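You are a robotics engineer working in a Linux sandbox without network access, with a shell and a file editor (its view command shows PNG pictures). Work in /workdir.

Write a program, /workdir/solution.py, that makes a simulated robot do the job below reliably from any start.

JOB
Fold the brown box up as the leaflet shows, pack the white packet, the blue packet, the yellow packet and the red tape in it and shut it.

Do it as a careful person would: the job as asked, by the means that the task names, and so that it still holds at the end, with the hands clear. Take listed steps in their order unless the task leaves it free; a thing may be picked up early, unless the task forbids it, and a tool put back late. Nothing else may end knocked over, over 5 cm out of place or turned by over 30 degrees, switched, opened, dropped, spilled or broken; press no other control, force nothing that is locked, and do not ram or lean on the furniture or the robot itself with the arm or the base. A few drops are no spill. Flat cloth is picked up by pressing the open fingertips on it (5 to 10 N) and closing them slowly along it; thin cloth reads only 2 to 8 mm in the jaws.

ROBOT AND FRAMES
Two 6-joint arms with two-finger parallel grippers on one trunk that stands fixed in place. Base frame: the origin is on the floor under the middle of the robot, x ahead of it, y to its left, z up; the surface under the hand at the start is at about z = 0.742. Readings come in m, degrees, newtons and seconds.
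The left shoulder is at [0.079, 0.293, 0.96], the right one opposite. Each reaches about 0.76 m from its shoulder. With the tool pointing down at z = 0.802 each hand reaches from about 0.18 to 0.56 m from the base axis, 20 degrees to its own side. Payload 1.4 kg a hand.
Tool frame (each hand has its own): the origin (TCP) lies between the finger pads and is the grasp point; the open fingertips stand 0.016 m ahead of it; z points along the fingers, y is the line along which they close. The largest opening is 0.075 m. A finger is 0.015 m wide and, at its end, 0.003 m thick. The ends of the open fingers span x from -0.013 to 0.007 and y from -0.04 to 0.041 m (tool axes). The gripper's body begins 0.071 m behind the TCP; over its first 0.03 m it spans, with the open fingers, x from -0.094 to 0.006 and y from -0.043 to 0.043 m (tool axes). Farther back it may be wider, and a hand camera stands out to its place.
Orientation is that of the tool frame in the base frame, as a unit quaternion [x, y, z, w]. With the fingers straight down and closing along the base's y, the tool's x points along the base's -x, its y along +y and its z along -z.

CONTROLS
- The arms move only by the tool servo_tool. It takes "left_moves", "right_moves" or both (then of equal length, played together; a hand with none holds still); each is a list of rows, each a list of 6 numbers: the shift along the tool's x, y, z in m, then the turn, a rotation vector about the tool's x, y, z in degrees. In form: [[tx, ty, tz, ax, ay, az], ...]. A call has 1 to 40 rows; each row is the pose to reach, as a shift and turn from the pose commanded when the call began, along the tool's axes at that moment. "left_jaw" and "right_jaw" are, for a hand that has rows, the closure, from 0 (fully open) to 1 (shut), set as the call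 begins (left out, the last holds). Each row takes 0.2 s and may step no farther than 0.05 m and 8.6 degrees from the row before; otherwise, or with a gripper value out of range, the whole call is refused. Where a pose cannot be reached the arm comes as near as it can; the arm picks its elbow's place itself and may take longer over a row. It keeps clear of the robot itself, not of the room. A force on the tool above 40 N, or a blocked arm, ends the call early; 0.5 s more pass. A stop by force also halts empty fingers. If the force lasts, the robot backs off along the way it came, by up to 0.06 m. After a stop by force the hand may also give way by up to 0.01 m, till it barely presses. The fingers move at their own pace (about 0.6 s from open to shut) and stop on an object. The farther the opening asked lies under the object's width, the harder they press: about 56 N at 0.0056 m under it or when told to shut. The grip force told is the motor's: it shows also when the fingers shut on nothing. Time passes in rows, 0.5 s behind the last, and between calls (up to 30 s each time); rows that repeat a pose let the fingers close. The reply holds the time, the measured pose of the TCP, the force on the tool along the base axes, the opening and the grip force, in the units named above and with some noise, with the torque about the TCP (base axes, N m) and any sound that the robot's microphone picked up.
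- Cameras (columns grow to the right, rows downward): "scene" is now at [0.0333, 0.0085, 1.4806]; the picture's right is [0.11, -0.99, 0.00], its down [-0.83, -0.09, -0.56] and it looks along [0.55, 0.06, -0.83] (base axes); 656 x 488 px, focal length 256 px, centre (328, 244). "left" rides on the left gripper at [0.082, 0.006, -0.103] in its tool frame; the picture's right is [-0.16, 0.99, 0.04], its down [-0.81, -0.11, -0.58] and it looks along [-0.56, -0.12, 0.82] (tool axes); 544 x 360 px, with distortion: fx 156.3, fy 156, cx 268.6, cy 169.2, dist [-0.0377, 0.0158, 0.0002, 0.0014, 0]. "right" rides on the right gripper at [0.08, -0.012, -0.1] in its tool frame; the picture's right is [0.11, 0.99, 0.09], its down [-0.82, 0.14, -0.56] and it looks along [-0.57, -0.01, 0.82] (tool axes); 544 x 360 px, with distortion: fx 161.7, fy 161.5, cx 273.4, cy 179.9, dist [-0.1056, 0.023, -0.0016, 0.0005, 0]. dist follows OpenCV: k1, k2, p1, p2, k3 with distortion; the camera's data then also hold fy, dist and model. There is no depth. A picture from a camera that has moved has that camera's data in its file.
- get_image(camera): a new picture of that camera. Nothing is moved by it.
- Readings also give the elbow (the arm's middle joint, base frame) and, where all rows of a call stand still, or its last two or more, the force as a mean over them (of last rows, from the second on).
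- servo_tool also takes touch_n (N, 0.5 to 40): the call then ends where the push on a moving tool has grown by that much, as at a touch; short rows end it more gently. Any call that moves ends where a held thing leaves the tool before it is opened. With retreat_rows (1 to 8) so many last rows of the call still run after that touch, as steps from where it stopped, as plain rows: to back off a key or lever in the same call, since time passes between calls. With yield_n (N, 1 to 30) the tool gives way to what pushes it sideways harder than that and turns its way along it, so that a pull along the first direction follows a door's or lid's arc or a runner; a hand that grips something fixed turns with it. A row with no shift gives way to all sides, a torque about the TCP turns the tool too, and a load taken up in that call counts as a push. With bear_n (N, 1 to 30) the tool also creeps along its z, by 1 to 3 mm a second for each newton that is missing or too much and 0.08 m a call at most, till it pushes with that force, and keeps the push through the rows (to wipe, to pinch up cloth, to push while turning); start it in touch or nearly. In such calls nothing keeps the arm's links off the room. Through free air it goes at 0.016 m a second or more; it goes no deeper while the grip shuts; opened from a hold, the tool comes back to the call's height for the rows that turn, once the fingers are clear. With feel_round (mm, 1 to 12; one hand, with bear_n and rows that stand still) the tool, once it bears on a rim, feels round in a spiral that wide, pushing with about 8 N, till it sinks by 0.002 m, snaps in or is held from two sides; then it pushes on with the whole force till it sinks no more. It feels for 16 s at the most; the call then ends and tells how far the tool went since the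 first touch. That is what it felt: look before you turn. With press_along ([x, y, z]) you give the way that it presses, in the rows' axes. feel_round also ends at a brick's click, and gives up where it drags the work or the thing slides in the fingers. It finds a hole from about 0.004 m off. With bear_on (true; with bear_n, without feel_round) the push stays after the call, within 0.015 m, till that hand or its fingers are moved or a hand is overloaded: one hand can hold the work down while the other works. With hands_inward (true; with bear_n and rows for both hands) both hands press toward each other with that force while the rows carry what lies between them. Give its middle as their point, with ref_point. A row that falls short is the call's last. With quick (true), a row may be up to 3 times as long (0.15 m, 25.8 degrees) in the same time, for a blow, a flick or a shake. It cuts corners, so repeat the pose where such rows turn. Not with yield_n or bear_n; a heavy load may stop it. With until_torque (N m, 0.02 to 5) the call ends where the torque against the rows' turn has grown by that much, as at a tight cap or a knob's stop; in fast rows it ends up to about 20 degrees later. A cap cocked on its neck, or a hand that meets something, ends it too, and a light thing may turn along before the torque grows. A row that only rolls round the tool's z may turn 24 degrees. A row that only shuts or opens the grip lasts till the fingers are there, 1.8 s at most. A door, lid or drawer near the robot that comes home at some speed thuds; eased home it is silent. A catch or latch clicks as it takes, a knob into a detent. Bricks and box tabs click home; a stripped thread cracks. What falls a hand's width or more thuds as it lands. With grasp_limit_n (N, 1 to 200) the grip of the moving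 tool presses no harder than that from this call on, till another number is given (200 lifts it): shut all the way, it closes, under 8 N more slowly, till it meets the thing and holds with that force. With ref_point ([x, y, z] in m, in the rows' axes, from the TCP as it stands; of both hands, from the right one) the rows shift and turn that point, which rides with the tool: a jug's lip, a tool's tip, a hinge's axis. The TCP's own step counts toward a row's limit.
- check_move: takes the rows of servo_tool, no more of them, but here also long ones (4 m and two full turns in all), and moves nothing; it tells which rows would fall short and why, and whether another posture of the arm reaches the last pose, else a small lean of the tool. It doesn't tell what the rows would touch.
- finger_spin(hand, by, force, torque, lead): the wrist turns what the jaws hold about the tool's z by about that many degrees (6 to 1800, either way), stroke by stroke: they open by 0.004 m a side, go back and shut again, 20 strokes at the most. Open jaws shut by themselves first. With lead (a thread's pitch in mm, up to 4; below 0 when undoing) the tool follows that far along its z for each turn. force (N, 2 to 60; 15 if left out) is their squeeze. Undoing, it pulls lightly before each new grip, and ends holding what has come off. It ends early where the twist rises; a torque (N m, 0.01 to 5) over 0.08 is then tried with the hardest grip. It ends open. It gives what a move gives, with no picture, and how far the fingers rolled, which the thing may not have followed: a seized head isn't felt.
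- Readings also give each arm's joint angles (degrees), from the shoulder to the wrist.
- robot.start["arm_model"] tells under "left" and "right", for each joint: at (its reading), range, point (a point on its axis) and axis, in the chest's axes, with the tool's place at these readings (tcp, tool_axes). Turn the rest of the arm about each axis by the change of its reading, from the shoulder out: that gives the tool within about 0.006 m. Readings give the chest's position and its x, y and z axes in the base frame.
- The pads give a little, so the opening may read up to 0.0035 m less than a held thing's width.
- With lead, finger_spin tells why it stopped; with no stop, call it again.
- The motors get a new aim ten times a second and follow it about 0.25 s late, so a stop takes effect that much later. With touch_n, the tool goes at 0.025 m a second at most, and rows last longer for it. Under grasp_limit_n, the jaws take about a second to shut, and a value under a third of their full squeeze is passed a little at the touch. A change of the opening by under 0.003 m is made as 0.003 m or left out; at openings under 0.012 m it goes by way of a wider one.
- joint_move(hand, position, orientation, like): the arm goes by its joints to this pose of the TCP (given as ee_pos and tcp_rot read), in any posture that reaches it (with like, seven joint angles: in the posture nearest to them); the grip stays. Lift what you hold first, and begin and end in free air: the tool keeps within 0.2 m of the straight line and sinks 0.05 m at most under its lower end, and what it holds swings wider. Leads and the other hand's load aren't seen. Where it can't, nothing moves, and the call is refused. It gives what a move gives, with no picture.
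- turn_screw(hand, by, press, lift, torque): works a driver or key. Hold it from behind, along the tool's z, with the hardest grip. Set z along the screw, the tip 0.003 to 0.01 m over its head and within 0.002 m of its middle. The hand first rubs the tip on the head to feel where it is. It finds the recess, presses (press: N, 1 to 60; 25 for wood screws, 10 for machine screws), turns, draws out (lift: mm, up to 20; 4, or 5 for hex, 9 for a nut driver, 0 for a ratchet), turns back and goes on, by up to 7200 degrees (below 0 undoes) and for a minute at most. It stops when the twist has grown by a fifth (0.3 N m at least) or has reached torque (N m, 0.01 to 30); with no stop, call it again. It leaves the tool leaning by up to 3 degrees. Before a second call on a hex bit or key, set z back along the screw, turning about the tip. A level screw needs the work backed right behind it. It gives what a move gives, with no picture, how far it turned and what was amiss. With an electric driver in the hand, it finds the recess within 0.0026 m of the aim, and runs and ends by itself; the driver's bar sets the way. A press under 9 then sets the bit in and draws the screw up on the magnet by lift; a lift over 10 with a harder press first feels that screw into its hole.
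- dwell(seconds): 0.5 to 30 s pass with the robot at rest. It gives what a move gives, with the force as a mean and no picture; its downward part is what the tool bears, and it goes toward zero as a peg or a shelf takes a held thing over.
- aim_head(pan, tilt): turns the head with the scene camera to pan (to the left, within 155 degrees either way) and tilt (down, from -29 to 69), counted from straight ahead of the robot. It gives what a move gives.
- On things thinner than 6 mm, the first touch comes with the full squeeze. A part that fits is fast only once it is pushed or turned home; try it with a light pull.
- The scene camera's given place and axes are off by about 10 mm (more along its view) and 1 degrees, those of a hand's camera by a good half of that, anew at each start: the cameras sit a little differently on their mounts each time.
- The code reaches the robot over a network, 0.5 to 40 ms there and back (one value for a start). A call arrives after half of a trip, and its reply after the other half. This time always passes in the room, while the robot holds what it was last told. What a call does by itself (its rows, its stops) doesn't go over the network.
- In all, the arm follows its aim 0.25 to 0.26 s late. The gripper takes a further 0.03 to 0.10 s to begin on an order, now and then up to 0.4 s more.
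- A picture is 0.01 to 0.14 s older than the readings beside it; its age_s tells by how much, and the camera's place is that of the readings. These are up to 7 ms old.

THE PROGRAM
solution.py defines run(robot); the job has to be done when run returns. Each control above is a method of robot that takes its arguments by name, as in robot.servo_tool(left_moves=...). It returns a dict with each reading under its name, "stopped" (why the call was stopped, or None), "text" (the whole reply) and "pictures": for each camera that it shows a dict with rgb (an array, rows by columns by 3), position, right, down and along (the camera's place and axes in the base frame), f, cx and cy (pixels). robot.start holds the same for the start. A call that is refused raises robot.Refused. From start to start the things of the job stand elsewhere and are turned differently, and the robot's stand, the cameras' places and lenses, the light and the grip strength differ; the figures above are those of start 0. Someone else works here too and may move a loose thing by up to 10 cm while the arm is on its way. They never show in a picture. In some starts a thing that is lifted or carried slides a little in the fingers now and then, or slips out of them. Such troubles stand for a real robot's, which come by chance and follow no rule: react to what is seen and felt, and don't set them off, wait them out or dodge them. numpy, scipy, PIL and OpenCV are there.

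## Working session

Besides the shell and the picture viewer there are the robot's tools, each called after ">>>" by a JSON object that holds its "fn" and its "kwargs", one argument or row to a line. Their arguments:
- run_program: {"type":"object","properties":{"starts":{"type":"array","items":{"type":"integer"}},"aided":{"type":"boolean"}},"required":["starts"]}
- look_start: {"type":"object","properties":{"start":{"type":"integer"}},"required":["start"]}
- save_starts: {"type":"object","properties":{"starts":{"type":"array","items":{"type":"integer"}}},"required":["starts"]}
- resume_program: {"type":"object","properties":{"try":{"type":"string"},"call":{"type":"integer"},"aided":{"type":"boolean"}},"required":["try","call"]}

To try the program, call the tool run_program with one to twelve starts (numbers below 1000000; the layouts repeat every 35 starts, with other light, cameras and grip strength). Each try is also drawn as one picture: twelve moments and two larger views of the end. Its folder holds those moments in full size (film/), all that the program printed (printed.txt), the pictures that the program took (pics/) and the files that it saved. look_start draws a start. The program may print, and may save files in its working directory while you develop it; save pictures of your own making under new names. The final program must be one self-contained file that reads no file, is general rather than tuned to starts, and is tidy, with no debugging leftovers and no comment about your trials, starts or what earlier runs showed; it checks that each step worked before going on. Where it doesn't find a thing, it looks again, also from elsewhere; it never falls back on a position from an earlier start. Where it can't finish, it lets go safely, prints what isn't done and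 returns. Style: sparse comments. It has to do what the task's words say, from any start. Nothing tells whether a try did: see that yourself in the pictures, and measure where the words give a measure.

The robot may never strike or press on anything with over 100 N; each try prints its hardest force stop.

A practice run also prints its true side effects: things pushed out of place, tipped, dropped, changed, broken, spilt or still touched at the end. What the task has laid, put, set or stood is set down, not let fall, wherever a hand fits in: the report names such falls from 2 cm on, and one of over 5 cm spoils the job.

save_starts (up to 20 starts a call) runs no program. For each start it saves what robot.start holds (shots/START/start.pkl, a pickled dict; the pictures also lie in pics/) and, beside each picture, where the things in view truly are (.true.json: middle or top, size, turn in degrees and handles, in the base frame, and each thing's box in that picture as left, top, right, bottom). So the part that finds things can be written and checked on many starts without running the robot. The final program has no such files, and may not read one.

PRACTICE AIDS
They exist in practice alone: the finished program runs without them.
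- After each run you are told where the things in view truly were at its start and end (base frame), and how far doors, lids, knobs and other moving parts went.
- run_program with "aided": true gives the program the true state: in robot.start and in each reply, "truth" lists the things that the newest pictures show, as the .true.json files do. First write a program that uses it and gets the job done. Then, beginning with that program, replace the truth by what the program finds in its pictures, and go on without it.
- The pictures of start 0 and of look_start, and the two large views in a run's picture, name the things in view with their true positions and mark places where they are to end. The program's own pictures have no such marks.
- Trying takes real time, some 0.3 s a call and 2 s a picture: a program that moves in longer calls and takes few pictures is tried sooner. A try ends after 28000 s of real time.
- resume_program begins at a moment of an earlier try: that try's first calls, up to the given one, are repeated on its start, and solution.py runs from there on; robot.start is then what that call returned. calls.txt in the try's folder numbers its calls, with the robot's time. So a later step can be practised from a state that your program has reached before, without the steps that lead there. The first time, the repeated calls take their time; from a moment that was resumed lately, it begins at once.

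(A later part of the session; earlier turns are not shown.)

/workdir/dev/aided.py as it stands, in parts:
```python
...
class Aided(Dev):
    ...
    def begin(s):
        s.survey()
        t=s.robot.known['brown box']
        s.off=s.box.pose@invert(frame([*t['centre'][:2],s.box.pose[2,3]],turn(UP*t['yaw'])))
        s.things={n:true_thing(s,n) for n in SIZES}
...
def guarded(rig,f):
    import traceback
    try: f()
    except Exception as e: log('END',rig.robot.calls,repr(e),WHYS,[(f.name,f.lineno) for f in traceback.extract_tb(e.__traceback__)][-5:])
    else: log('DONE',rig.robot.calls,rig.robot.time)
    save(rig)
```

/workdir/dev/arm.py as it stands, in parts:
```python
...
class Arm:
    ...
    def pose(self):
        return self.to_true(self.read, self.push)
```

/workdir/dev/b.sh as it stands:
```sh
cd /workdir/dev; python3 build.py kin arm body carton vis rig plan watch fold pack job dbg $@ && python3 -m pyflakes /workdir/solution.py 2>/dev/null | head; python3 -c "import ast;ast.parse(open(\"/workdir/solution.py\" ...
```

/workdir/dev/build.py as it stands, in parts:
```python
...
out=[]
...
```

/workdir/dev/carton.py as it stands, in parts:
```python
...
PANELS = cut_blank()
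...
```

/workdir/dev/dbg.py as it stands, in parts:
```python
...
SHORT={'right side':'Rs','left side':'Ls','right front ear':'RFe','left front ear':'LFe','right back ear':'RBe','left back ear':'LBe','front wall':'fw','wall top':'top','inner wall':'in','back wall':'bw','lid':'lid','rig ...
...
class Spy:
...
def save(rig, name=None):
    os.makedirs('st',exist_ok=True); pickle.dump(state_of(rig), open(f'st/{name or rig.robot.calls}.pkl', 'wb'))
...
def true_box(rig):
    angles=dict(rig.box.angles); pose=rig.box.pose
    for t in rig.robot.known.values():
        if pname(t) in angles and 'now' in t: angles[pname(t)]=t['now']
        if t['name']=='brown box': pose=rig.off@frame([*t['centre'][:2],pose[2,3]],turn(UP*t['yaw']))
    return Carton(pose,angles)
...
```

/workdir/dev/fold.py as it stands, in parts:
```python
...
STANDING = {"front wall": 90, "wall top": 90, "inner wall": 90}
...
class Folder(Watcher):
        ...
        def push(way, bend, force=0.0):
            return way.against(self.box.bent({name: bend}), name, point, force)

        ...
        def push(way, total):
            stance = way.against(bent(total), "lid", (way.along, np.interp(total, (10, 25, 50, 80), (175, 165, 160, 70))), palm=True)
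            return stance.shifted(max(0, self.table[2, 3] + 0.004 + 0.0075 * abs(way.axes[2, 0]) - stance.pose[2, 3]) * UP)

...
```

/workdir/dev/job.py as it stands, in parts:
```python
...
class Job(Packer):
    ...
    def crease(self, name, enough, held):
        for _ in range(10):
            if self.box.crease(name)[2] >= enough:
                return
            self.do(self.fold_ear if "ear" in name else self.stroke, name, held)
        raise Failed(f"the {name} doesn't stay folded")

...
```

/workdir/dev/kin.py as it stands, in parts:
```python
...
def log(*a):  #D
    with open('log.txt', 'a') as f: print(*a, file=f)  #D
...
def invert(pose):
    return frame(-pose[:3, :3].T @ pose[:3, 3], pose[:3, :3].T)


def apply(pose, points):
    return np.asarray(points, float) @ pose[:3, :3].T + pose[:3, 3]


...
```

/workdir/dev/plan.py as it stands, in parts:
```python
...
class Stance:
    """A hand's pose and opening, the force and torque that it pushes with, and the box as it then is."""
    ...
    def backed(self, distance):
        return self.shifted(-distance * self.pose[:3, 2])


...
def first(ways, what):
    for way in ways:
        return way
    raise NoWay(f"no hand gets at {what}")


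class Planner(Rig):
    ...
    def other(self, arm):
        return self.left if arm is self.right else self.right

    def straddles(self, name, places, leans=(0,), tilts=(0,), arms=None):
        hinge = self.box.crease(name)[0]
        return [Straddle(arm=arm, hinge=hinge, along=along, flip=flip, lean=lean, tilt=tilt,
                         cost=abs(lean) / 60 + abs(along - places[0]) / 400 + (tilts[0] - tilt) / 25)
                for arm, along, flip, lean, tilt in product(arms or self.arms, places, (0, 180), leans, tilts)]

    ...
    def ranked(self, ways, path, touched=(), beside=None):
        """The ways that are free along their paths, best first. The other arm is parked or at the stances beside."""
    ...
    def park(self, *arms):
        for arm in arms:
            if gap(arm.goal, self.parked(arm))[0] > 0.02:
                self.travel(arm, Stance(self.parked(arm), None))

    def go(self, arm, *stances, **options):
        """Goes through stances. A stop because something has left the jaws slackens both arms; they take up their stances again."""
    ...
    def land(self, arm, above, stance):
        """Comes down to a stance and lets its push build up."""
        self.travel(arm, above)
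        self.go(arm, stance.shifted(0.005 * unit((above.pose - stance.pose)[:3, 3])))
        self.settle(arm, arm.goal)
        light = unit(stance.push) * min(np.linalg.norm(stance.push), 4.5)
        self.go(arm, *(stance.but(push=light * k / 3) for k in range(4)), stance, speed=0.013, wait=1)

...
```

```bash
cd /workdir/dev; cat fold.py
```

```text
from watch import *

# ---------------------------------------------------------------- folding

SIDES = ("left side", "right side")
FRONT = family("front wall") | {"left front ear", "right front ear"}
STANDING = {"front wall": 90, "wall top": 90, "inner wall": 90}
SPRING = 0.6  # the share of its bend that a crease keeps


class Folder(Watcher):
    """Each move is a generator: it plans up to its yield, raising NoWay if it can't, and acts after it."""

    def stroke(self, name, held):
        """Bends a panel on, to the held angle at most: one fingertip pins the card behind the crease, the other takes the panel along."""
        _, length, angle = self.box.crease(name)
        pin = (-min(length + 7, 67 - length * cosd(angle)), CARD / 2)
        held = min(held, 50 - 2.5 * pin[0])
        depth = CARD / 2 - np.dot([sind(held), -cosd(held)], pin)
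        low, share, press = (-2.5, 0.08, 26) if angle < 6 else (0, 0, 26 if angle < 50 else 20)

        def end(way):
            if held < 90 + way.tilt:
                return way.tilt, length * cosd(held - way.tilt) - pin[0] * cosd(way.tilt)
            width = max(depth / sind(180 - held + way.tilt), -pin[0] - 24)
            return np.degrees(np.arcsin(depth / width)) + held - 180, width

        def path(way):
            start = way.at(pin, low, 75, press, share)
            bends = ((60, angle + way.tilt), (end(way)[1], held))[:1 + (angle > 20)]
            return [start.backed(0.025 + length * sind(angle) * MM), start, way.at(pin, 0, 75).backed(0.075)] + \
                [way.at(pin, way.tilt, width, press).but(box=self.box.bent({name: self.box.angles[name] + bend - angle}))
                 for width, bend in bends]

        places = (0, -15, 15, -30, 30) if "wing" in name else (0, -22, 22, -50, 50)
        ways = self.straddles(name, places, (0, -12, 12, -22, 22, -30, 30), (30, 26, 22))
        way = first(self.ranked(ways, path, STANDING if name in STANDING else {name, PANELS[name].parent}), "the " + name)
        yield way

        def tilt_to(tilts, closer, **options):
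            width = arm.opening / MM
            self.go(arm, *(way.at(pin, tilt, max(width - closer / 2, narrowest), press, -0.01, 0.003 * tilt) for tilt in tilts),
                    jaws={arm: max(width - closer, narrowest) * MM}, **options); self.say('tilt', way)
            return narrowest + 1.5 < arm.opening / MM < width - 1.5

        arm, (last, narrowest) = way.arm, end(way)
        self.park(self.other(arm))
        self.land(arm, *way.path[:2]); self.say('press', way)
        width = length * cosd(angle) - pin[0]
        self.go(arm, way.at(pin, low, width, press, share), jaws={arm: (width - 10) * MM}, grasp_limit_n=11, wait=6); self.say('squeeze', way)
        if low:  # A new crease resists most at about 16 degrees: a fresh squeeze carries it past that.
            tilt_to([low] * 4 + [1, 4, 7], 11, grasp_limit_n=16)
            tilt_to([7, 7, 13, 19], 5, grasp_limit_n=200)
        tilt_to(np.linspace(19 if low else 3, way.tilt, 8), 14, grasp_limit_n=11)
        for _ in range(6 * (angle > 20)):
            if not tilt_to([way.tilt] * 2, 11):
                break
        width = arm.opening / MM
        tilt = last if width < narrowest + 3 else way.tilt
        self.go(arm, way.at(pin, tilt, width, press, 0.3 * (tilt < way.tilt), 0.1), jaws=None, wait=32); self.say('held', way)
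        for share, force in ((0.15, 12), (0.5, 6), (0.75, 0)):
            self.go(arm, way.at(np.add(pin, (0, 3 * (not force))), tilt * (1 - share), width + share * (75 - width), force), grasp_limit_n=200)
        self.go(arm, way.path[2])
        self.watch(arm, {name: self.box.angles[name] + min(20, SPRING * held - angle)})

    def fold_ear(self, name, held):
        """Pushes an ear round its crease while the other hand holds the box down."""
        hinge, _, angle = self.box.crease(name)
        point = (-3 * np.sign(hinge[2, 0]), 46)

        def push(way, bend, force=0.0):
            return way.against(self.box.bent({name: bend}), name, point, force)

        def path(way):
            stances = [push(way, bend) for bend in np.linspace(angle - 15, held, 6)]
            return [stances[0].shifted(0.045 * UP).but(box=None), *stances, push(way, 0.45 * held).shifted(0.045 * UP)]

        ways = self.pokes(hinge[:3, 3])
        for way in ways:
            way.cost += max(0, 1 + 2 * way.axes[:, 0] @ hinge[:3, 1]) + ((way.arm is self.left) != ("front" in name))
        spots = list(product((0, -35, 35), (255, 200, 125) if "front" in name else (-122, -175, -60)))
        way, pin = first(self.pinned(self.ranked(ways, path, {name}), spots, 12), "the " + name)
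        yield way, pin

        arm = way.arm
        self.park(arm)
        self.land(pin.arm, pin.path[0], pin.path[-1])
        self.travel(arm, way.path[0])
        self.go(arm, way.path[1]); self.say('start', arm)
        self.go(arm, *[push(way, bend, bend / 120) for bend in np.linspace(angle - 15, held, 24)[1:]])
        self.robot.dwell(seconds=7); self.say('held', arm)
        self.go(arm, *[push(way, bend) for bend in np.linspace(held, 0.45 * held, 10)[1:]], way.path[-1])
        self.leave(pin.arm, pin.path[0])
        self.park(pin.arm)
        self.watch(arm, {name: SPRING * held})

    def raise_front(self):
        """Clamps the inner wall down to its foot, which gives the wall's top its first crease, and draws the front wall up by it."""
        _, length, angle = self.box.crease("inner wall")
        wide = min(length * cosd(angle) + 20, 75)

        def stand(way, tilt, opening, press):
            return way.at((min(52.5 - opening, 49.5) if opening < 6 else 46.5, CARD / 2), tilt, opening, press, 0.2)

        def hold(way, wall, tilt, opening=0.0):
            box = self.box.bent({"front wall": wall, "wall top": 90 + tilt - wall, "inner wall": 0})
            return way.around(box, "wall top", 2, opening)

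        def path(way):
            return [stand(way, 0, wide, 0).backed(0.075), stand(way, 0, wide, 24), hold(way, 0, way.tilt),
                    *(hold(way, wall, -5) for wall in (15, 30, 45, 60, 75, 90)), hold(way, 72, -5), hold(way, 55, -5),
                    hold(way, 55, -5, 16), hold(way, 55, -5, 16).backed(0.07)]

        ways = self.straddles("front wall", (0, -30, 30, -55), (0, -12, 12, -24), (10,), [self.left])
        way, pin = first(self.pinned(self.ranked(ways, path, FRONT), [(0, 45), (0, 65), (0, 125)], 18), "the inner wall")
        yield way, pin

        arm = way.arm
        self.park(pin.arm)
        self.land(arm, *way.path[:2]); self.say('stand', way)
        for opening in np.linspace(wide, 3, int(wide / 7))[1:]:
            self.go(arm, stand(way, 0, opening, 24), grasp_limit_n=200); self.say('close', way)
        self.go(arm, way.path[2].but(push=-10 * UP), wait=2); self.say('clamp', way)
        self.land(pin.arm, pin.path[0], pin.path[-1]); self.say('clamp', way)
        self.go(arm, *way.path[2:-4], speed=0.04)
        self.robot.dwell(seconds=7); self.say('held', way)
        self.go(arm, *way.path[-4:-2], speed=0.04)
        self.go(arm, way.path[-2], wait=1); self.say('open', way)
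        self.go(arm, way.path[-1])
        self.leave(pin.arm, pin.path[0])
        self.watch(pin.arm, {name: way.path[-1].box.angles[name] for name in STANDING})

    def roll_front(self):
        """One finger stands the front wall up and backs it, the other turns the inner wall down till its tabs are at the slots."""
        rows = [(tip, -42, 70, 0) for tip in ((65, 75), (28, 82), (6, 87), (-16, 84), (-30, 84), (-42, 82))] + [((-50, 78), -42, 70, 70)]
        for fold in (80, 95, 110, 125, 140, 155, 168, 180):
            tip = np.array([-4, 55]) + np.array([-3, -3]) * (fold - 80) / 100 + (turn(fold * EX) @ [0, 1.5, 38])[1:]
            span = np.array([1.5, 15]) - tip
            rows.append((tip, max(-42, np.degrees(np.arctan2(span[1], span[0]))) * (fold < 180), min(60, np.hypot(*span)), fold))

        def path(way):
            return [way.at(*row).but(box=self.box.bent({"front wall": 90, "wall top": fold / 2, "inner wall": fold / 2}) if fold else None)
                    for *row, fold in rows] + [way.at((-19, 15), 0, 26).backed(back) for back in (0, 0.07)]

        ways = self.straddles("front wall", (0, -25, -45), (0, -12, 12, -24), arms=[self.left])
        way, pin = first(self.pinned(self.ranked(ways, path, FRONT), [(0, 50), (0, 70), (0, 125)], 18), "the front wall")
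        yield way, pin

        arm = way.arm
        self.park(pin.arm)
        self.travel(arm, way.path[0])
        self.land(pin.arm, pin.path[0], pin.path[-1])
        for stance in way.path[1:-2]:
            self.insist(arm, stance, 8, speed=0.04, grasp_limit_n=200); self.say('roll', way)
        self.go(arm, way.path[-3], jaws={arm: 0.006}, wait=20); self.say('squeeze', way)
        self.go(arm, way.path[-2], wait=2); self.say('open', way)
        self.go(arm, way.path[-1])
        self.leave(pin.arm, pin.path[0])
        self.watch(pin.arm, STANDING)

    def lock_front(self, along):
        """Presses the tabs home, with the fingertips' edge across the wall's top."""
        def path(way):
            stance = Stance(frame(apply(self.box.pose, np.array([along, -92, 55]) * MM), way.axes), 0, -28 * UP)
            return [stance.shifted(0.035 * UP), stance]

        ways = [way for arm in self.arms for way in self.squared(arm, (-5, -15, -25), spins=(90, -90))]
        way = first(self.ranked(ways, path, FRONT), "the front wall's top")
        yield way

        self.park(self.other(way.arm))
        self.land(way.arm, *way.path); self.say('ridge', way.arm)
        self.go(way.arm, way.path[1].but(push=-31 * UP), wait=20); self.say('ridge', way.arm)
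        self.leave(way.arm, way.path[0])
        self.watch(way.arm, STANDING)

    def raise_back(self):
        """Draws the back wall up by the taut lid, so that its crease gives first, and then pushes both over."""
        def bent(total):
            lid = max(total - 90, min(total / 4, 10))
            return self.box.bent({"back wall": total - lid, "lid": lid})

        def pull(way):
            def grip(bend, force=0.0):
                box = self.box.bent({"back wall": bend, "lid": 0, "flap": self.box.angles["flap"] + 4})
                return way.around(box, "flap", 18).but(push=box.frames["lid"][:3, :3] @ [0, force, force / 4])

            start, end = way.around(self.box, "flap", 18, 24), grip(way.tilt)
            return [start.backed(0.04), start, way.around(self.box, "flap", 18),
                    *(grip(bend, 4) for bend in np.linspace(self.box.angles["back wall"], way.tilt, 7)[1:]),
                    end, end.but(opening=0.03), end.but(opening=0.03).backed(0.04)]

        def push(way, total):
            stance = way.against(bent(total), "lid", (way.along, np.interp(total, (10, 25, 50, 80), (175, 165, 160, 70))), palm=True)
            return stance.shifted(max(0, self.table[2, 3] + 0.004 + 0.0075 * abs(way.axes[2, 0]) - stance.pose[2, 3]) * UP)

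        def shove(way):
            start = push(way, 3).shifted(0.022 * self.box.pose[:3, 1])
            return [start.backed(0.06), start] + [push(way, total) for total in (3, 25, 50, 80, 105, 130)] + [push(way, 50).backed(0.05)]

        pulls = self.straddles("flap", (0, 30, -30), (0, -15, 15, -30, 30), (60, 50, 42), [self.right])
        puller = first(self.ranked(pulls, pull, family("lid")), "the flap")
        shoves = [way for along in (0, 40) for way in self.squared(self.right, (-40, -34), along=along)]
        pusher = first(self.ranked(shoves, shove, family("back wall")), "the lid")
        pin = first(self.pins(puller, list(product((0, 35), (-45, -25, -60))), 16, puller.path[3:-3:2] + pusher.path[-3:-1]), "the box's floor")
        yield puller, pusher, pin

        arm = self.right
        self.park(pin.arm)
        self.travel(arm, puller.path[0])
        self.land(pin.arm, pin.path[0], pin.path[-1])
        self.go(arm, puller.path[1])
        self.go(arm, puller.path[2], wait=3); self.say('pinch', arm)
        self.go(arm, *puller.path[3:-3], speed=0.05)
        self.robot.dwell(seconds=7); self.say('drawn', arm)
        for stance in puller.path[-3:]:
            self.go(arm, stance, wait=1)
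        self.box = bent(25)
        self.travel(arm, pusher.path[0])
        self.go(arm, *pusher.path[1:3], speed=0.04); self.say('under', arm)
        self.go(arm, *[push(pusher, total) for total in range(5, 131, 5)])
        self.robot.dwell(seconds=7); self.say('held', arm)
        self.go(arm, *[push(pusher, total) for total in range(125, 45, -5)], pusher.path[-1])
        self.box = self.box.bent({"back wall": 43, "lid": 16})
        self.leave(pin.arm, pin.path[0])
        self.park(arm)
        self.watch(pin.arm, {"back wall": 43, "lid": 16})

    def shut(self):
        """One hand pushes the lid over; the other is first a stop before the box, then tucks the flap in."""
        def bent(total, flap=55):
            wall = np.interp(total, (0, 64, 125), (0, 45, 90))
            return self.box.bent({"back wall": wall, "lid": total - wall, "flap": flap})

        def push(way, total, force=0.0):
            reach = np.interp(total, (50, 80, 150), (160, 66, 60)) if total < 150 else 52 / sind(total - 90)
            return way.against(bent(total), "lid", (way.along, reach), force, True, 0.066)

        def tuck(way, total, flap):
            box, upward = bent(total, flap), way.axes[:, 1] * np.sign(way.axes[2, 1])
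            return Stance(frame(apply(box.frames["flap"], [way.along * MM, 0.361, -0.0015]) + upward * 0.0375, way.axes), 0.075, box=box)

        def pushes(way):
            return [push(way, start).backed(0.05), *(push(way, total, 2) for total in (start, 80, 110, 140, 167)),
                    push(way, 180, 12), push(way, 180).backed(0.05)]

        def stops(way):
            stance = way.at(apply(self.box.pose, [way.along * MM, -0.102, -0.002]), 8)
            return [stance.backed(0.07).but(box=bent(140)), stance.but(box=bent(140))]

        def tucks(way):
            return [tuck(way, 152, 50).backed(0.02), tuck(way, 154, 55), tuck(way, 159, 92), tuck(way, 167.5, 101)]

        start = min(self.box.angles["back wall"] + self.box.angles["lid"] - 14, 100)
        touched = set(SIZES) | family("back wall")
        lid, stop, flap = first(((lid, stop, flap) for along in (0, 25)
                                 for lid in self.ranked(self.squared(self.right, (-36,), (0, 8, -8), along=along), pushes, touched)
                                 for flap in islice(self.ranked(self.squared(self.left, (25, 32, 40), (0, 10, -10), along=along), tucks, touched | FRONT, lid.path[4:6]), 1)
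                                 for stop in self.ranked(self.squared(self.left, (35, 42, 28), along=along), stops, touched | FRONT | {"floor"}, lid.path[4:5])),
                                "the lid")
        yield lid, stop, flap

        def both(upper, lower):
            force = self.left.push + 0.8 * self.left.lack()
            force[2] = np.clip(force[2], -2, 1)
            self.move({self.right: [(upper.pose, upper.push - force * [1, 1, 0, 0, 0, 0])], self.left: [(lower.pose, force)]}, speed=0.03, wait=1); self.say('both', self.left)

        self.park(self.right)
        self.land(self.left, *stop.path)
        self.travel(self.right, lid.path[0])
        self.go(self.right, *[push(lid, total, np.interp(total, (78, 135), (0, 2))) for total in np.linspace(start, 140, 20)], speed=0.06); self.say('round', self.right)
        self.leave(self.left, stop.path[0])
        self.watch(self.left, {"back wall": 90, "lid": 50})
        self.go(self.right, *[push(lid, total, 2) for total in (145, 150, 156)], speed=0.04); self.say('lid', self.right)
        self.box = bent(156)
        self.travel(self.left, tuck(flap, 152, 50).backed(0.02))
        self.go(self.left, tuck(flap, 154, 55))
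        for angle in (58, 64, 70, 76, 82, 88, 92, 92):
            both(push(lid, 154), tuck(flap, 159, angle))
        for total in (162, 165, 167.5):
            both(push(lid, total - 3), tuck(flap, total, 92))
        for angle in (95, 98, 101, 104, 107):
            both(push(lid, 165), tuck(flap, 167.5, angle))
        both(push(lid, 169, 5), tuck(flap, 168, angle))
        away = tuck(flap, 168, angle).shifted(0.005 * UP - 0.008 * self.box.pose[:3, 1])
        self.go(self.left, away, away.backed(0.05), speed=0.04); self.say('away', self.left)
        self.go(self.right, *[push(lid, total, 5) for total in (174, 177, 180)], push(lid, 180, 12), speed=0.03, wait=10); self.say('press', self.right)
        self.go(self.right, push(lid, 180), push(lid, 180).shifted(0.004 * (UP + self.box.pose[:3, 1])), push(lid, 180).backed(0.05), speed=0.02)
        self.box = bent(180, 90)
        self.park(self.right)
        self.watch(self.left, {"back wall": 90, "lid": 90, "flap": 90})
```

```bash
cd /workdir/dev; cat pack.py dbg.py aided.py x2.py x3.py mock.py mall.sh build.py
```

```text
from fold import *

# ---------------------------------------------------------------- moving things

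HANDY = np.array([0.42, -0.02])  # where both arms get at the box best
INSIDE = np.array([[-70, -68], [70, 76]])  # mm of the floor that the wings and the flap leave free


class Packer(Folder):
    def free(self, thing, more=np.zeros((0, 3))):
        """The room around a thing on the table."""
        others = np.vstack([self.clutter({thing.name}), self.box.cloud(), self.leaflet, more])
        return min(cdist(thing.cloud[::3, :2], others[:, :2]).min(), self.on_table(thing.cloud))

    def packed(self, thing):
        local = apply(invert(self.box.pose), thing.cloud)[:, :2] / MM
        return np.all(local > INSIDE[0] - 9) and np.all(local < INSIDE[1] + 9)

    def slots(self, thing):
        """Places for a thing in the free quarters of the box, with their costs."""
        others, places = self.clutter({thing.name}), []
        for corner, spin in product(corners(*INSIDE.T, [0])[:, :2], range(0, 360, 30 if thing.round else 90)):
            half = np.sign(corner) * np.roll(thing.size[:2], spin // 90) / 2
            inner, outer = INSIDE.mean(0) + half + 3 * np.sign(corner), corner - half
            for shares in product((0.6, 0), repeat=2):
                pose = self.box.pose @ frame(np.r_[inner + shares * (outer - inner), CARD / 2] * MM, turn(spin * UP))
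                if cdist(thing.moved(pose @ invert(thing.pose)).cloud, others).min() > 0.005:
                    places.append((-0.3 * sum(shares), pose))
        return places

    def spots(self, thing, swept=np.zeros((0, 3))):
        """Free places for a thing on the table, with their costs."""
        arm = min(self.arms, key=lambda arm: np.linalg.norm(arm.points[0] - self.box.pose[:3, 3]) - 0.06 * (arm is self.left))
        disc, places = Thing(thing.name, np.eye(4), (72, 72, 20)), []
        for place in corners(np.arange(0.05, 0.5, 0.025), np.arange(0.36, -0.37, -0.025), [0]):
            pose = self.table @ frame(place)
            if self.free(disc.moved(pose), swept) > 0.01:
                cost = max(np.linalg.norm((pose[:3, 3] - arm.points[0])[:2]), 0.42) - place[1] / 2
                places.append((10 * cost, pose))
        places = sorted(places, key=lambda entry: entry[0])[:16]
        return [(cost, pose @ frame(axes=turn(spin * UP))) for cost, pose in places for spin in range(0, 360, 30)]

    def carries(self, thing, places):
        """Ways to take a thing by two of its sides and set it down at one of the places."""
        def take(grip):
            stance = grip.at(thing.pose[:3, 3] + 0.004 * UP, opening=min(grip.width + grip.play, 0.075))
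            stance = stance.shifted(grip.axes[:, 2] * [1, 1, 0] * grip.ahead)
            return [stance.shifted(0.045 * UP), stance, stance.but(opening=grip.width).shifted(lift)]

        def put(way):
            end = grip.path[1].but(pose=way.motion @ grip.path[1].pose, opening=grip.width + 0.007)
            over = [grip.path[2].but(pose=blend(grip.path[2].pose, end.shifted(lift).pose, share)) for share in (0, 0.25, 0.5, 0.75, 1)]
            return [*over, end.shifted(lift / 2), end]

        lift, grips = (self.box.pose[2, 3] + 0.068 - thing.pose[2, 3]) * UP, []
        for arm, spin, lean, play in product(self.arms, range(0, 360, 30 if thing.round else 90), (0, 14, 24, 34, 44), (0.024, 0.011)):
            width = thing.size[1 - spin // 90 % 2] * MM
            grips.append(Poke(arm=arm, axes=thing.pose[:3, :3] @ turn(spin * UP) @ turn(-lean * EY) @ DOWN, width=width, play=play,
                              dbg=(spin, lean),  #D
                              ahead=0.005 if lean < 40 else -0.012, cost=lean / 60 + 10 * width - 50 * play))
        for grip in islice(self.ranked(grips, take, {thing.name, "floor"}), 14):
            ways = [Poke(arm=grip.arm, grip=grip, motion=pose @ invert(thing.pose), cost=cost) for cost, pose in places]
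            yield from islice(self.ranked(ways, put, {thing.name, "floor"}), 3)

    def carry(self, name, places):
        """Takes a thing to one of the places that a function gives for it."""
        way = first(self.carries(self.things[name], places(self.things[name])), "the " + name)
        yield way, way.grip

        arm = way.arm
        self.park(self.other(arm))
        self.travel(arm, way.grip.path[0])
        before = self.things[name].pose
        self.watch_thing(arm, name)
        motion = self.things[name].pose @ invert(before)
        if np.any(np.greater(gap(before, self.things[name].pose), (0.007, 10))):
            return
        above, start, raised = (stance.but(pose=motion @ stance.pose) for stance in way.grip.path)
        self.go(arm, above, start.shifted(0.024 * UP))
        self.settle(arm, arm.goal)
        self.go(arm, start.but(pose=frame(-0.024 * UP) @ arm.goal), speed=0.04, wait=1); self.say('down', arm)
        if arm.pose[2, 3] > start.pose[2, 3] + 0.008:
            raise Failed(f"the fingers came down on the {name}")
        self.go(arm, start, jaws={arm: 0}, grasp_limit_n=10, wait=6); self.say('grip', arm)
        for leg in ([raised], way.path[1:-2], [way.path[-1].shifted(-0.002 * UP)]):
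            if abs(arm.opening - way.grip.width) > 0.006:
                raise Failed(f"the {name} is not in the fingers")
            self.go(arm, *leg, jaws=None, speed=0.06, wait=1); self.say('leg', arm)
        self.go(arm, way.path[-1], grasp_limit_n=200, wait=2)
        self.go(arm, way.path[-3].but(opening=way.path[-1].opening), speed=0.06)
        self.things[name] = self.things[name].moved(way.motion @ invert(motion))
        self.watch_thing(arm, name)

    def slide(self, name):
        """Draws a thing that is too far off to be gripped nearer with a fingertip."""
        def path(way):
            stance = way.at(way.place, 0 if thing.round else 4)
            end = stance.but(pose=frame(way.shift) @ stance.pose, push=stance.push[:3] - 0.5 * stance.push[2] * unit(way.shift))
            return [stance.shifted(0.03 * UP), stance, end, end.shifted(0.03 * UP)]

        thing, ways = self.things[name], []
        for arm, swerve, length in product(self.arms, (0, -25, 25, -50, 50), (0.09, 0.05)):
            shift = turn(swerve * UP) @ unit((arm.points[0] - thing.pose[:3, 3]) * [1, 1, 0]) * length
            if min(self.free(thing.moved(frame(shift * share))) for share in (0.25, 0.5, 0.75, 1)) > min(self.free(thing) - 0.002, 0.008):
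                place = thing.pose[:3, 3] + (thing.size[2] - 8 * thing.round) * MM * UP + 0.004 * unit(shift)
                for way in self.pokes(place, (35, 45, 55, 62, 68), (0, -90, 90), arms=[arm]):
                    way.shift, way.cost = shift, way.cost + abs(swerve) / 60 - 10 * length
                    ways.append(way)
        way = first(self.ranked(ways, path, {name}), "the " + name)
        yield way

        self.park(self.other(way.arm))
        self.land(way.arm, *way.path[:2]); self.say('on', way.arm)
        self.go(way.arm, way.path[2], speed=0.03); self.say('slid', way.arm)
        self.leave(way.arm, way.path[3])
        self.things[name] = thing.moved(frame(way.shift))
        self.watch_thing(way.arm, name)

    def awkwardness(self, pose):
        return np.linalg.norm(pose[:2, 3] - HANDY) + 0.002 * gap(pose, frame(axes=turn(180 * UP)))[1]

    def courses(self):
        """Courses on which the box could slide elsewhere, handiest end first, each with what it sweeps and the things in its way."""
        start, found = self.box.pose, []
        shape = apply(invert(start), self.box.cloud()[::3])
        middles = np.array([thing.pose[:2, 3] for thing in self.things.values()])
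        wanted = np.minimum(cdist(middles, apply(start, shape)[:, :2]).min(1) - 0.003, 0.06)
        front = apply(invert(self.table), self.leaflet)[:, 0].min()
        for x, y, yaw in product(np.arange(0.1, 0.25, 0.02), np.arange(-0.04, 0.29, 0.03), range(-24, 33, 8)):
            end = self.table @ frame([x, y, CARD / 2 * MM], turn((180 + yaw) * UP))
            local = apply(invert(self.table) @ end, shape)
            if local[:, 0].max() > front - 0.012 or local[:, 1].max() > TABLE[2, 1] * MM:
                continue
            course = [blend(start, end, share) for share in np.linspace(0, 1, 4)]
            swept = np.vstack([apply(pose, shape) for pose in course])
            blocking = [name for name, near in zip(self.things, cdist(middles, swept[:, :2]).min(1) < wanted) if near]
            found.append((self.awkwardness(end) + gap(start, end)[0] / 4 + 0.08 * len(blocking), course, swept, blocking))
        return [entry[1:] for entry in sorted(found, key=lambda entry: entry[0])]

    def drag(self, course):
        """Slides the box by one of its raised sides."""
        def path(way):
            grip = way.around(self.box.bent({way.name: way.tilt}), way.name, 30)
            moved = [grip.but(pose=pose @ invert(course[0]) @ grip.pose, box=Carton(pose, grip.box.angles)) for pose in course]
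            start, end = grip.but(opening=0.04), moved[-1].but(opening=0.04)
            return [start.backed(0.05), start, *moved, end, end.backed(0.05)]

        ways = [Straddle(**vars(way), name=name) for name in SIDES if self.box.angles[name] > 45
                for way in self.straddles(name, (0, -40, 40), (0, -15, 15, -30, 30), np.minimum(self.box.angles[name] + np.array([15, 5]), 90))]
        way = first(self.ranked(ways, path, SIDES), "the box's sides")
        yield way

        self.park(self.other(way.arm))
        self.travel(way.arm, way.path[0])
        self.go(way.arm, way.path[1])
        self.go(way.arm, way.path[2], wait=3); self.say('pinched', way.arm)
        self.go(way.arm, *way.path[3:-2], speed=0.05); self.say('dragged', way.arm)
        self.box = Carton(course[-1], self.box.angles)
        self.go(way.arm, way.path[-2], wait=2)
        self.go(way.arm, way.path[-1])
        self.watch(way.arm, {})
from job import *
import pickle, os, re, time
np.set_printoptions(precision=1, suppress=True, linewidth=220)
SHORT={'right side':'Rs','left side':'Ls','right front ear':'RFe','left front ear':'LFe','right back ear':'RBe','left back ear':'LBe','front wall':'fw','wall top':'top','inner wall':'in','back wall':'bw','lid':'lid','right wing':'Rw','left wing':'Lw','flap':'flap'}
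def pname(t): return t['name'][10:].replace('lid ','')
class Spy:
    def __init__(self, robot, calls=0):
        self.r, self.calls, self.start, self.Refused, self.truth = robot, calls, robot.start, robot.Refused, robot.start.get('truth')
        self.known={t['name']:t for t in self.truth or []}; self.age={}
    def __getattr__(self, name):
        def call(**k):
            self.calls += 1
            reply = getattr(self.r, name)(**k)
            self.truth = reply.get('truth'); self.reply={k:v for k,v in reply.items() if k!='pictures'}; self.time=reply.get('time_s',0)
            self.known.update({t['name']:t for t in self.truth or []}); self.age.update({t['name']:self.calls for t in self.truth or []})
            extra = [l[:150] for l in reply['text'].split('\n') if not re.match(r'(left|right)(_| joints)|time_s|chest|head|taken|stops so far|stopped in', l)]
            if extra or reply['stopped']: log('  #', self.calls, name, (reply['stopped'] or '')[:120], extra)
            return reply
        return call
    def moved(self,*a): pass
    def state(self):
        out = []
        for t in self.truth or []:
            if t['name'] == 'brown box': out.insert(0, "box%.0f,%.0f/%.0f"%(*np.array(t['centre'][:2])*1000,t['yaw'])+('/T%.0f'%t['tilt'] if t['tilt']>1 else ''))
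            elif pname(t) in SHORT and 'now' in t: out.append(f"{SHORT[pname(t)]}={t['now']:.0f}")
            elif t['name'] in SIZES: out.append(t['name'][0].upper()+"=%.0f,%.0f,%.0f/%.0f"%(*np.array(t['centre'])*1000,t['yaw'])+('/T%.0f'%t['tilt'] if t.get('tilt',0)>2 else ''))
        return ' '.join(out[:1] + sorted(o for o in out[1:]))
def state_of(rig):
    d={k: v for k, v in rig.__dict__.items() if k not in ('arms','left','right','robot','views')}
    d['box']=(rig.box.pose,rig.box.angles); d['things']={n:(t.pose,t.size) for n,t in rig.things.items()}
    return rig.robot.calls,d,[dict(a.__dict__) for a in rig.arms],rig.robot.known
def save(rig, name=None):
    os.makedirs('st',exist_ok=True); pickle.dump(state_of(rig), open(f'st/{name or rig.robot.calls}.pkl', 'wb'))
def load(cls, robot, path):
    calls, d, arms, known = pickle.load(open('/workdir/runs/' + path.replace('/','/st/') + '.pkl', 'rb'))
    rig = cls.__new__(cls); rig.__dict__.update(d); rig.arms = []
    if robot: rig.robot = Spy(robot, calls); rig.robot.known={**known,**rig.robot.known}
    for a in arms:
        arm = Arm.__new__(Arm); arm.__dict__.update(a); rig.arms.append(arm)
    rig.left, rig.right = rig.arms
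    rig.box=Carton(*rig.box); rig.things={n:Thing(n,*v) for n,v in rig.things.items()}
    return rig
LAST=set()
def tell(rig, what, *arms):
    global LAST
    B = invert(rig.box.pose); f=lambda v:','.join(f'{x:.0f}' for x in v)
    now=[w for w in rig.robot.state().replace('=-0','=0').split()]
    new=[w for w in now if w not in LAST and not (w.endswith('=0') and not any(l.startswith(w[:-1]) for l in LAST))]
    LAST={l for l in LAST if '=' in l and not any(l.split('=')[0]==w.split('=')[0] for w in now)}|set(now)
    log(f'  {rig.robot.calls} {what}:', *[f"{a.name[0]} {f(apply(B, a.pose[:3,3])*1000)} e{f(B[:3,:3]@(a.pose-a.goal)[:3,3]*1000)} F{f(B[:3,:3]@a.force)}"+(f" o{a.opening*1000:.1f}" if a.opening>.0005 else '') for a in arms], '|', *new)
def true_box(rig):
    angles=dict(rig.box.angles); pose=rig.box.pose
    for t in rig.robot.known.values():
        if pname(t) in angles and 'now' in t: angles[pname(t)]=t['now']
        if t['name']=='brown box': pose=rig.off@frame([*t['centre'][:2],pose[2,3]],turn(UP*t['yaw']))
    return Carton(pose,angles)
def true_thing(rig,name,like=None):
    t=rig.robot.known[name]; P=rig.off@frame([*t['centre'][:2],rig.table[2,3]],turn(UP*t['yaw']))
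    if like is not None:
        P=min((P@frame(axes=turn(UP*a)) for a in (range(360) if 'tape' in name else (0,180))),key=lambda p:gap(p,like)[1]); P[2,3]=like[2,3]
    return Thing(name,P)
def describe(w):
    return w.arm.name[0]+str(tuple(round(float(x)) for x in (*getattr(w,'dbg',()),*(getattr(w,k) for k in ('along','flip','lean','tilt') if hasattr(w,k))))).replace(' ','')+'%.1f'%w.ease
class Dev(Job):
    quiet=()
    def say(self,w,way):
        if w in self.quiet: return
        if isinstance(way,Arm): return tell(self,w,way)
        a=way.arm; f=apply(invert(way.hinge)@a.pose,[[0,a.opening/2,0],[0,-a.opening/2,0]])[:,1:]*1000
        tell(self,w+" "+','.join('%.0f'%x for x in f[np.argsort(f[:,0])].ravel()),a)
    def planned(self,move,args,ways):
        WHYS.clear()
        if self.robot.calls: save(self)
        log(f'{self.robot.calls} {move.__name__}',*[a if isinstance(a,(str,int,float)) else getattr(a,'__name__','') for a in args],*map(describe,ways if isinstance(ways,tuple) else [ways]),*([six(args[0][-1])[[0,1,5]]] if move.__name__=='drag' else []))
def pack_view(v): return dict(rgb=cv2.imencode('.png',v.rgb.astype(np.uint8))[1],focal=v.focal,centre=v.centre,dist=v.dist,given=v.given,pose=v.pose,arm=v.arm and v.arm.name,angles=v.angles,hidden=np.packbits(v.hidden))
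def unpack_view(d):
    v=View.__new__(View); v.__dict__.update(d); v.rgb=(v.rgb if v.rgb.ndim==3 else cv2.imdecode(v.rgb,1)).astype(np.float32); v.hidden=np.unpackbits(v.hidden).reshape(v.rgb.shape[:2]); return v
from dbg import *
class Aided(Dev):
    record=True; stop=None
    def begin(s):
        s.survey()
        t=s.robot.known['brown box']
        s.off=s.box.pose@invert(frame([*t['centre'][:2],s.box.pose[2,3]],turn(UP*t['yaw'])))
        s.things={n:true_thing(s,n) for n in SIZES}
    def shots(s,arm,kind,expected):
        if not s.record: return s.robot.dwell(seconds=0.5)
        views=[s.look(arm),s.look()]
        os.makedirs('rec',exist_ok=True)
        pickle.dump(dict(kind=kind,views=[pack_view(v) for v in views],expected=expected,state=state_of(s),age=dict(s.robot.age)),open(f'rec/{s.robot.calls}.pkl','wb'))
    def watch(s,arm,angles):
        s.shots(arm,'box',angles)
        s.box=s.box.bent(angles); s.box=true_box(s)
        s.things={n:true_thing(s,n,t.pose) for n,t in s.things.items()}
        tell(s,'watch')
    def watch_thing(s,arm,name):
        s.shots(arm,'thing',name)
        s.things[name]=true_thing(s,name,s.things[name].pose); s.box=true_box(s)
        tell(s,'watch')
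    def planned(s,move,args,ways):
        Dev.planned(s,move,args,ways)
        if move.__name__==s.stop: raise SystemError('stop')
def guarded(rig,f):
    import traceback
    try: f()
    except Exception as e: log('END',rig.robot.calls,repr(e),WHYS,[(f.name,f.lineno) for f in traceback.extract_tb(e.__traceback__)][-5:])
    else: log('DONE',rig.robot.calls,rig.robot.time)
    save(rig)
from aided import *
def run(robot):
    rig=Aided(Spy(robot)); rig.begin(); rig.stop='raise_front'; rig.quiet=('tilt','press')
    guarded(rig,rig.work)
from aided import *
def first_stroke(s,name,S,side):
    _, length, angle = s.box.crease(name); W=68; pin=(length-W,1.5); press=28
    def path(way):
        st=way.at(pin,-2.5,75,press,.08); return [st.backed(.025),st,st.backed(.07),way.at(pin,22,W-3,press)]
    try: way=first(s.ranked(s.straddles(name,(0,-22,22,-36,36),(0,12,-12,22,-22,30,-30)),path,STANDING if name in STANDING else {name,PANELS[name].parent}),name)
    except NoWay: return log(name,'noway')
    arm=way.arm; out=[]
    def rec():
        B=true_box(s); f=apply(invert(B.crease(name)[0])@arm.pose,[[0,arm.opening/2,0],[0,-arm.opening/2,0]])[:,1:]*1000; f=f[np.argsort(f[:,0])]
        out.append(f"{B.crease(name)[2]:.0f}/{arm.opening*1000:.1f}/{s.robot.reply[arm.name+'_grip_force']:.0f}(i{f[0,0]:.0f} dz{f[1,1]-f[0,1]:.1f} F{arm.force@way.hinge[:3,1]:.0f})")
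    def at(t,share=0):
        st=way.at(pin,t,min(W,arm.opening*1000),press,share); st.push[:3]-=side*way.hinge[:3,1]; return st
    s.park(s.other(arm))
    try:
        s.land(arm,*way.path[:2]); J={arm:.052}
        s.go(arm,at(-2.5,.08),jaws=J,grasp_limit_n=16,wait=6); rec()
        s.go(arm,*map(at,(-2.5,-2.5,-2.5,-2.5,0,2.5,5)),jaws=J,grasp_limit_n=20); rec()
        s.go(arm,at(5),jaws=J,grasp_limit_n=S,wait=1); rec()
        s.go(arm,*map(at,(7,9,11)),jaws=None); rec()
        s.go(arm,*map(at,(13,15,17)),jaws=None,wait=15); rec(); w=arm.opening*1000
        s.go(arm,way.at(pin,0,w,12),jaws=None); s.go(arm,way.at(pin,0,W+4,0),grasp_limit_n=200)
    except Failed: out.append('STOP'); s.go(arm,Stance(arm.goal,.075),grasp_limit_n=200)
    s.go(arm,way.path[2]); s.box=true_box(s)
    log(SHORT[name],arm.name[0],f'S{S} s{side} L{way.lean}',*out,'rest %.0f'%s.box.crease(name)[2])
def run(robot):
    s=Aided(Spy(robot)); s.begin(); open('log.txt','w')
    def work():
        for a in (('left side',27,3),('left wing',31,3),('right side',27,3),('right wing',31,3),('flap',27,0)): first_stroke(s,*a)
    guarded(s,work)
from dbg import *
import sys, kin, traceback
class Fake:
    calls=0; Refused=KeyError
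    def __init__(s,st): s.start=st
    def dwell(s,**k): pass
class Mock(Dev):
    def say(s,*a): pass
    def send(s,rows,jaws=None,**o):
        for a,r in rows.items():
            a.aim=r[-1]; a.read=a.forward(a.motors(a.goal)[0])
            if jaws and a in jaws: a.opening=jaws[a] or (o.get('grasp_limit_n')==10)*s.width
        return dict(stopped=None)
    def planned(s,m,a,w):
        Dev.planned(s,m,a,w)
        if m.__name__==s.stop: raise Failed('stop')
        if m.__name__=='carry': s.width=w[1].width
    def jump(s,a,p): a.goal=a.aim=p; a.read=a.forward(a.motors(p)[0])
    def watch(s,arm,angles): s.box=s.box.bent(angles)
    def watch_thing(s,arm,name): pass
    def insist(s,arm,st,most,**o): s.go(arm,st)
def setup(n):
    L=pickle.load(open('/workdir/dev/layouts.pkl','rb'))[n]
    m=Mock(Fake(pickle.load(open(f'/workdir/shots/{n}/start.pkl','rb')))); m.width=0
    m.box=Carton(L['b']@frame([0,0,.0015])); m.furnish(L['t'],L['t']@frame([.355,0,0]))
    m.things={k:Thing(k,frame([*t['centre'][:2],L['z']],turn(UP*t['yaw']))) for k,t in L['T'].items() if k in SIZES}
    for a in m.arms: m.jump(a,m.parked(a))
    return m
if __name__=='__main__':
  for n in map(int,sys.argv[1:]):
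    os.makedirs(f'/tmp/mock/{n}',exist_ok=True); os.chdir(f'/tmp/mock/{n}'); open('log.txt','w'); t0=time.time()
    m=setup(n); res='ok'; m.stop=os.environ.get('STOP')
    try: m.work()
    except Failed as e: res=f'FAILED {e} {WHYS}'
    T=open('log.txt').read()
    print(n,'%.0fs'%(time.time()-t0),'drags',T.count('0 drag'),'carries',T.count('0 carry'),'slides',T.count('0 slide'),'lacks',T.count('lacks'),res,flush=True)
cd /workdir/dev; export OMP_NUM_THREADS=1; (python3 mock.py $(seq 0 2 34) > /tmp/m0.txt 2>&1 & python3 mock.py $(seq 1 2 34) > /tmp/m1.txt 2>&1; wait); sort -n /tmp/m0.txt /tmp/m1.txt | cut -c1-200
import sys,re
out=[]
for f in sys.argv[1:]:
    t=open(f'/workdir/dev/{f}.py').read()
    t=re.sub(r'(?m)^from \w+ import \*\n','',t)
    out.append(t.strip('\n'))
open('/workdir/solution.py','w').write('\n\n\n'.join(out)+'\n')
```

```bash
cd /workdir/dev; cat > x3.py <<'E'
from aided import *
def first_stroke(s,name,S,press,side):
    _, length, angle = s.box.crease(name); W=68; pin=(length-W,1.5)
    def path(way):
        st=way.at(pin,-2.5,75,press,.08); return [st.backed(.025),st,st.backed(.07),way.at(pin,22,W-3,press)]
    try: way=first(s.ranked(s.straddles(name,(0,-22,22,-36,36),(0,12,-12,22,-22,30,-30)),path,STANDING if name in STANDING else {name,PANELS[name].parent}),name)
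    except NoWay: return log(name,'noway')
    arm=way.arm; out=[]
    def rec():
        B=true_box(s); f=apply(invert(B.crease(name)[0])@arm.pose,[[0,arm.opening/2,0],[0,-arm.opening/2,0]])[:,1:]*1000; f=f[np.argsort(f[:,0])]
        out.append(f"{B.crease(name)[2]:.0f}/{arm.opening*1000:.1f}/{s.robot.reply[arm.name+'_grip_force']:.0f}(i{f[0,0]:.0f} dz{f[1,1]-f[0,1]:.1f} F{np.linalg.norm(arm.force):.0f})")
    def at(t,share=0):
        st=way.at(pin,t,min(W,arm.opening*1000),press,share); st.push[:3]-=side*way.hinge[:3,1]; return st
    s.park(s.other(arm))
    try:
        s.land(arm,*way.path[:2]); J={arm:.056}
        s.go(arm,at(-2.5,.08),jaws=J,grasp_limit_n=16,wait=6); rec()
        s.go(arm,*map(at,(-2.5,-2.5,-2.5,-2.5,-2.5,3.5,9.5,15.5)),jaws=J,grasp_limit_n=S,wait=10); rec(); w=arm.opening*1000
        s.go(arm,way.at(pin,0,w,12),jaws=None); s.go(arm,way.at(pin,0,W+4,0),grasp_limit_n=200)
    except Failed: out.append('STOP'); s.go(arm,Stance(arm.goal,.075),grasp_limit_n=200)
    s.go(arm,way.path[2]); s.box=true_box(s)
    log(f'S{S}',SHORT[name],arm.name[0],f'L{way.lean}',*out,'rest %.0f'%s.box.crease(name)[2])
def run(robot):
    s=Aided(Spy(robot)); s.begin(); open('log.txt','w'); save(s,'a'); k=int(s.box.pose[0,3]*1e5)
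    def work():
        for j,n in enumerate(('left side','left wing','right side','right wing','flap','inner wall')): first_stroke(s,n,*[(18,28,0),(20,30,2),(23,33,3)][(j+k)%3])
    guarded(s,work)
E
bash b.sh aided x3; ls ../runs | tail -30; du -sh ../runs; df -h /workdir | tail -1
```

```text
072_start2
072_start22
072_start28
072_start29
072_start33
072_start6
073_start13
073_start21
073_start4
074_start1
074_start21
074_start3
074_start4
074_start5
074_start7
074_start8
075_start1
075_start4
075_start5
075_start7
076_start0
076_start13
076_start21
076_start4
076_start8
077_start1
077_start21
077_start4
077_start5
077_start9
1.4G	../runs
/dev/vda        252G  3.0G   79G   4% /
```

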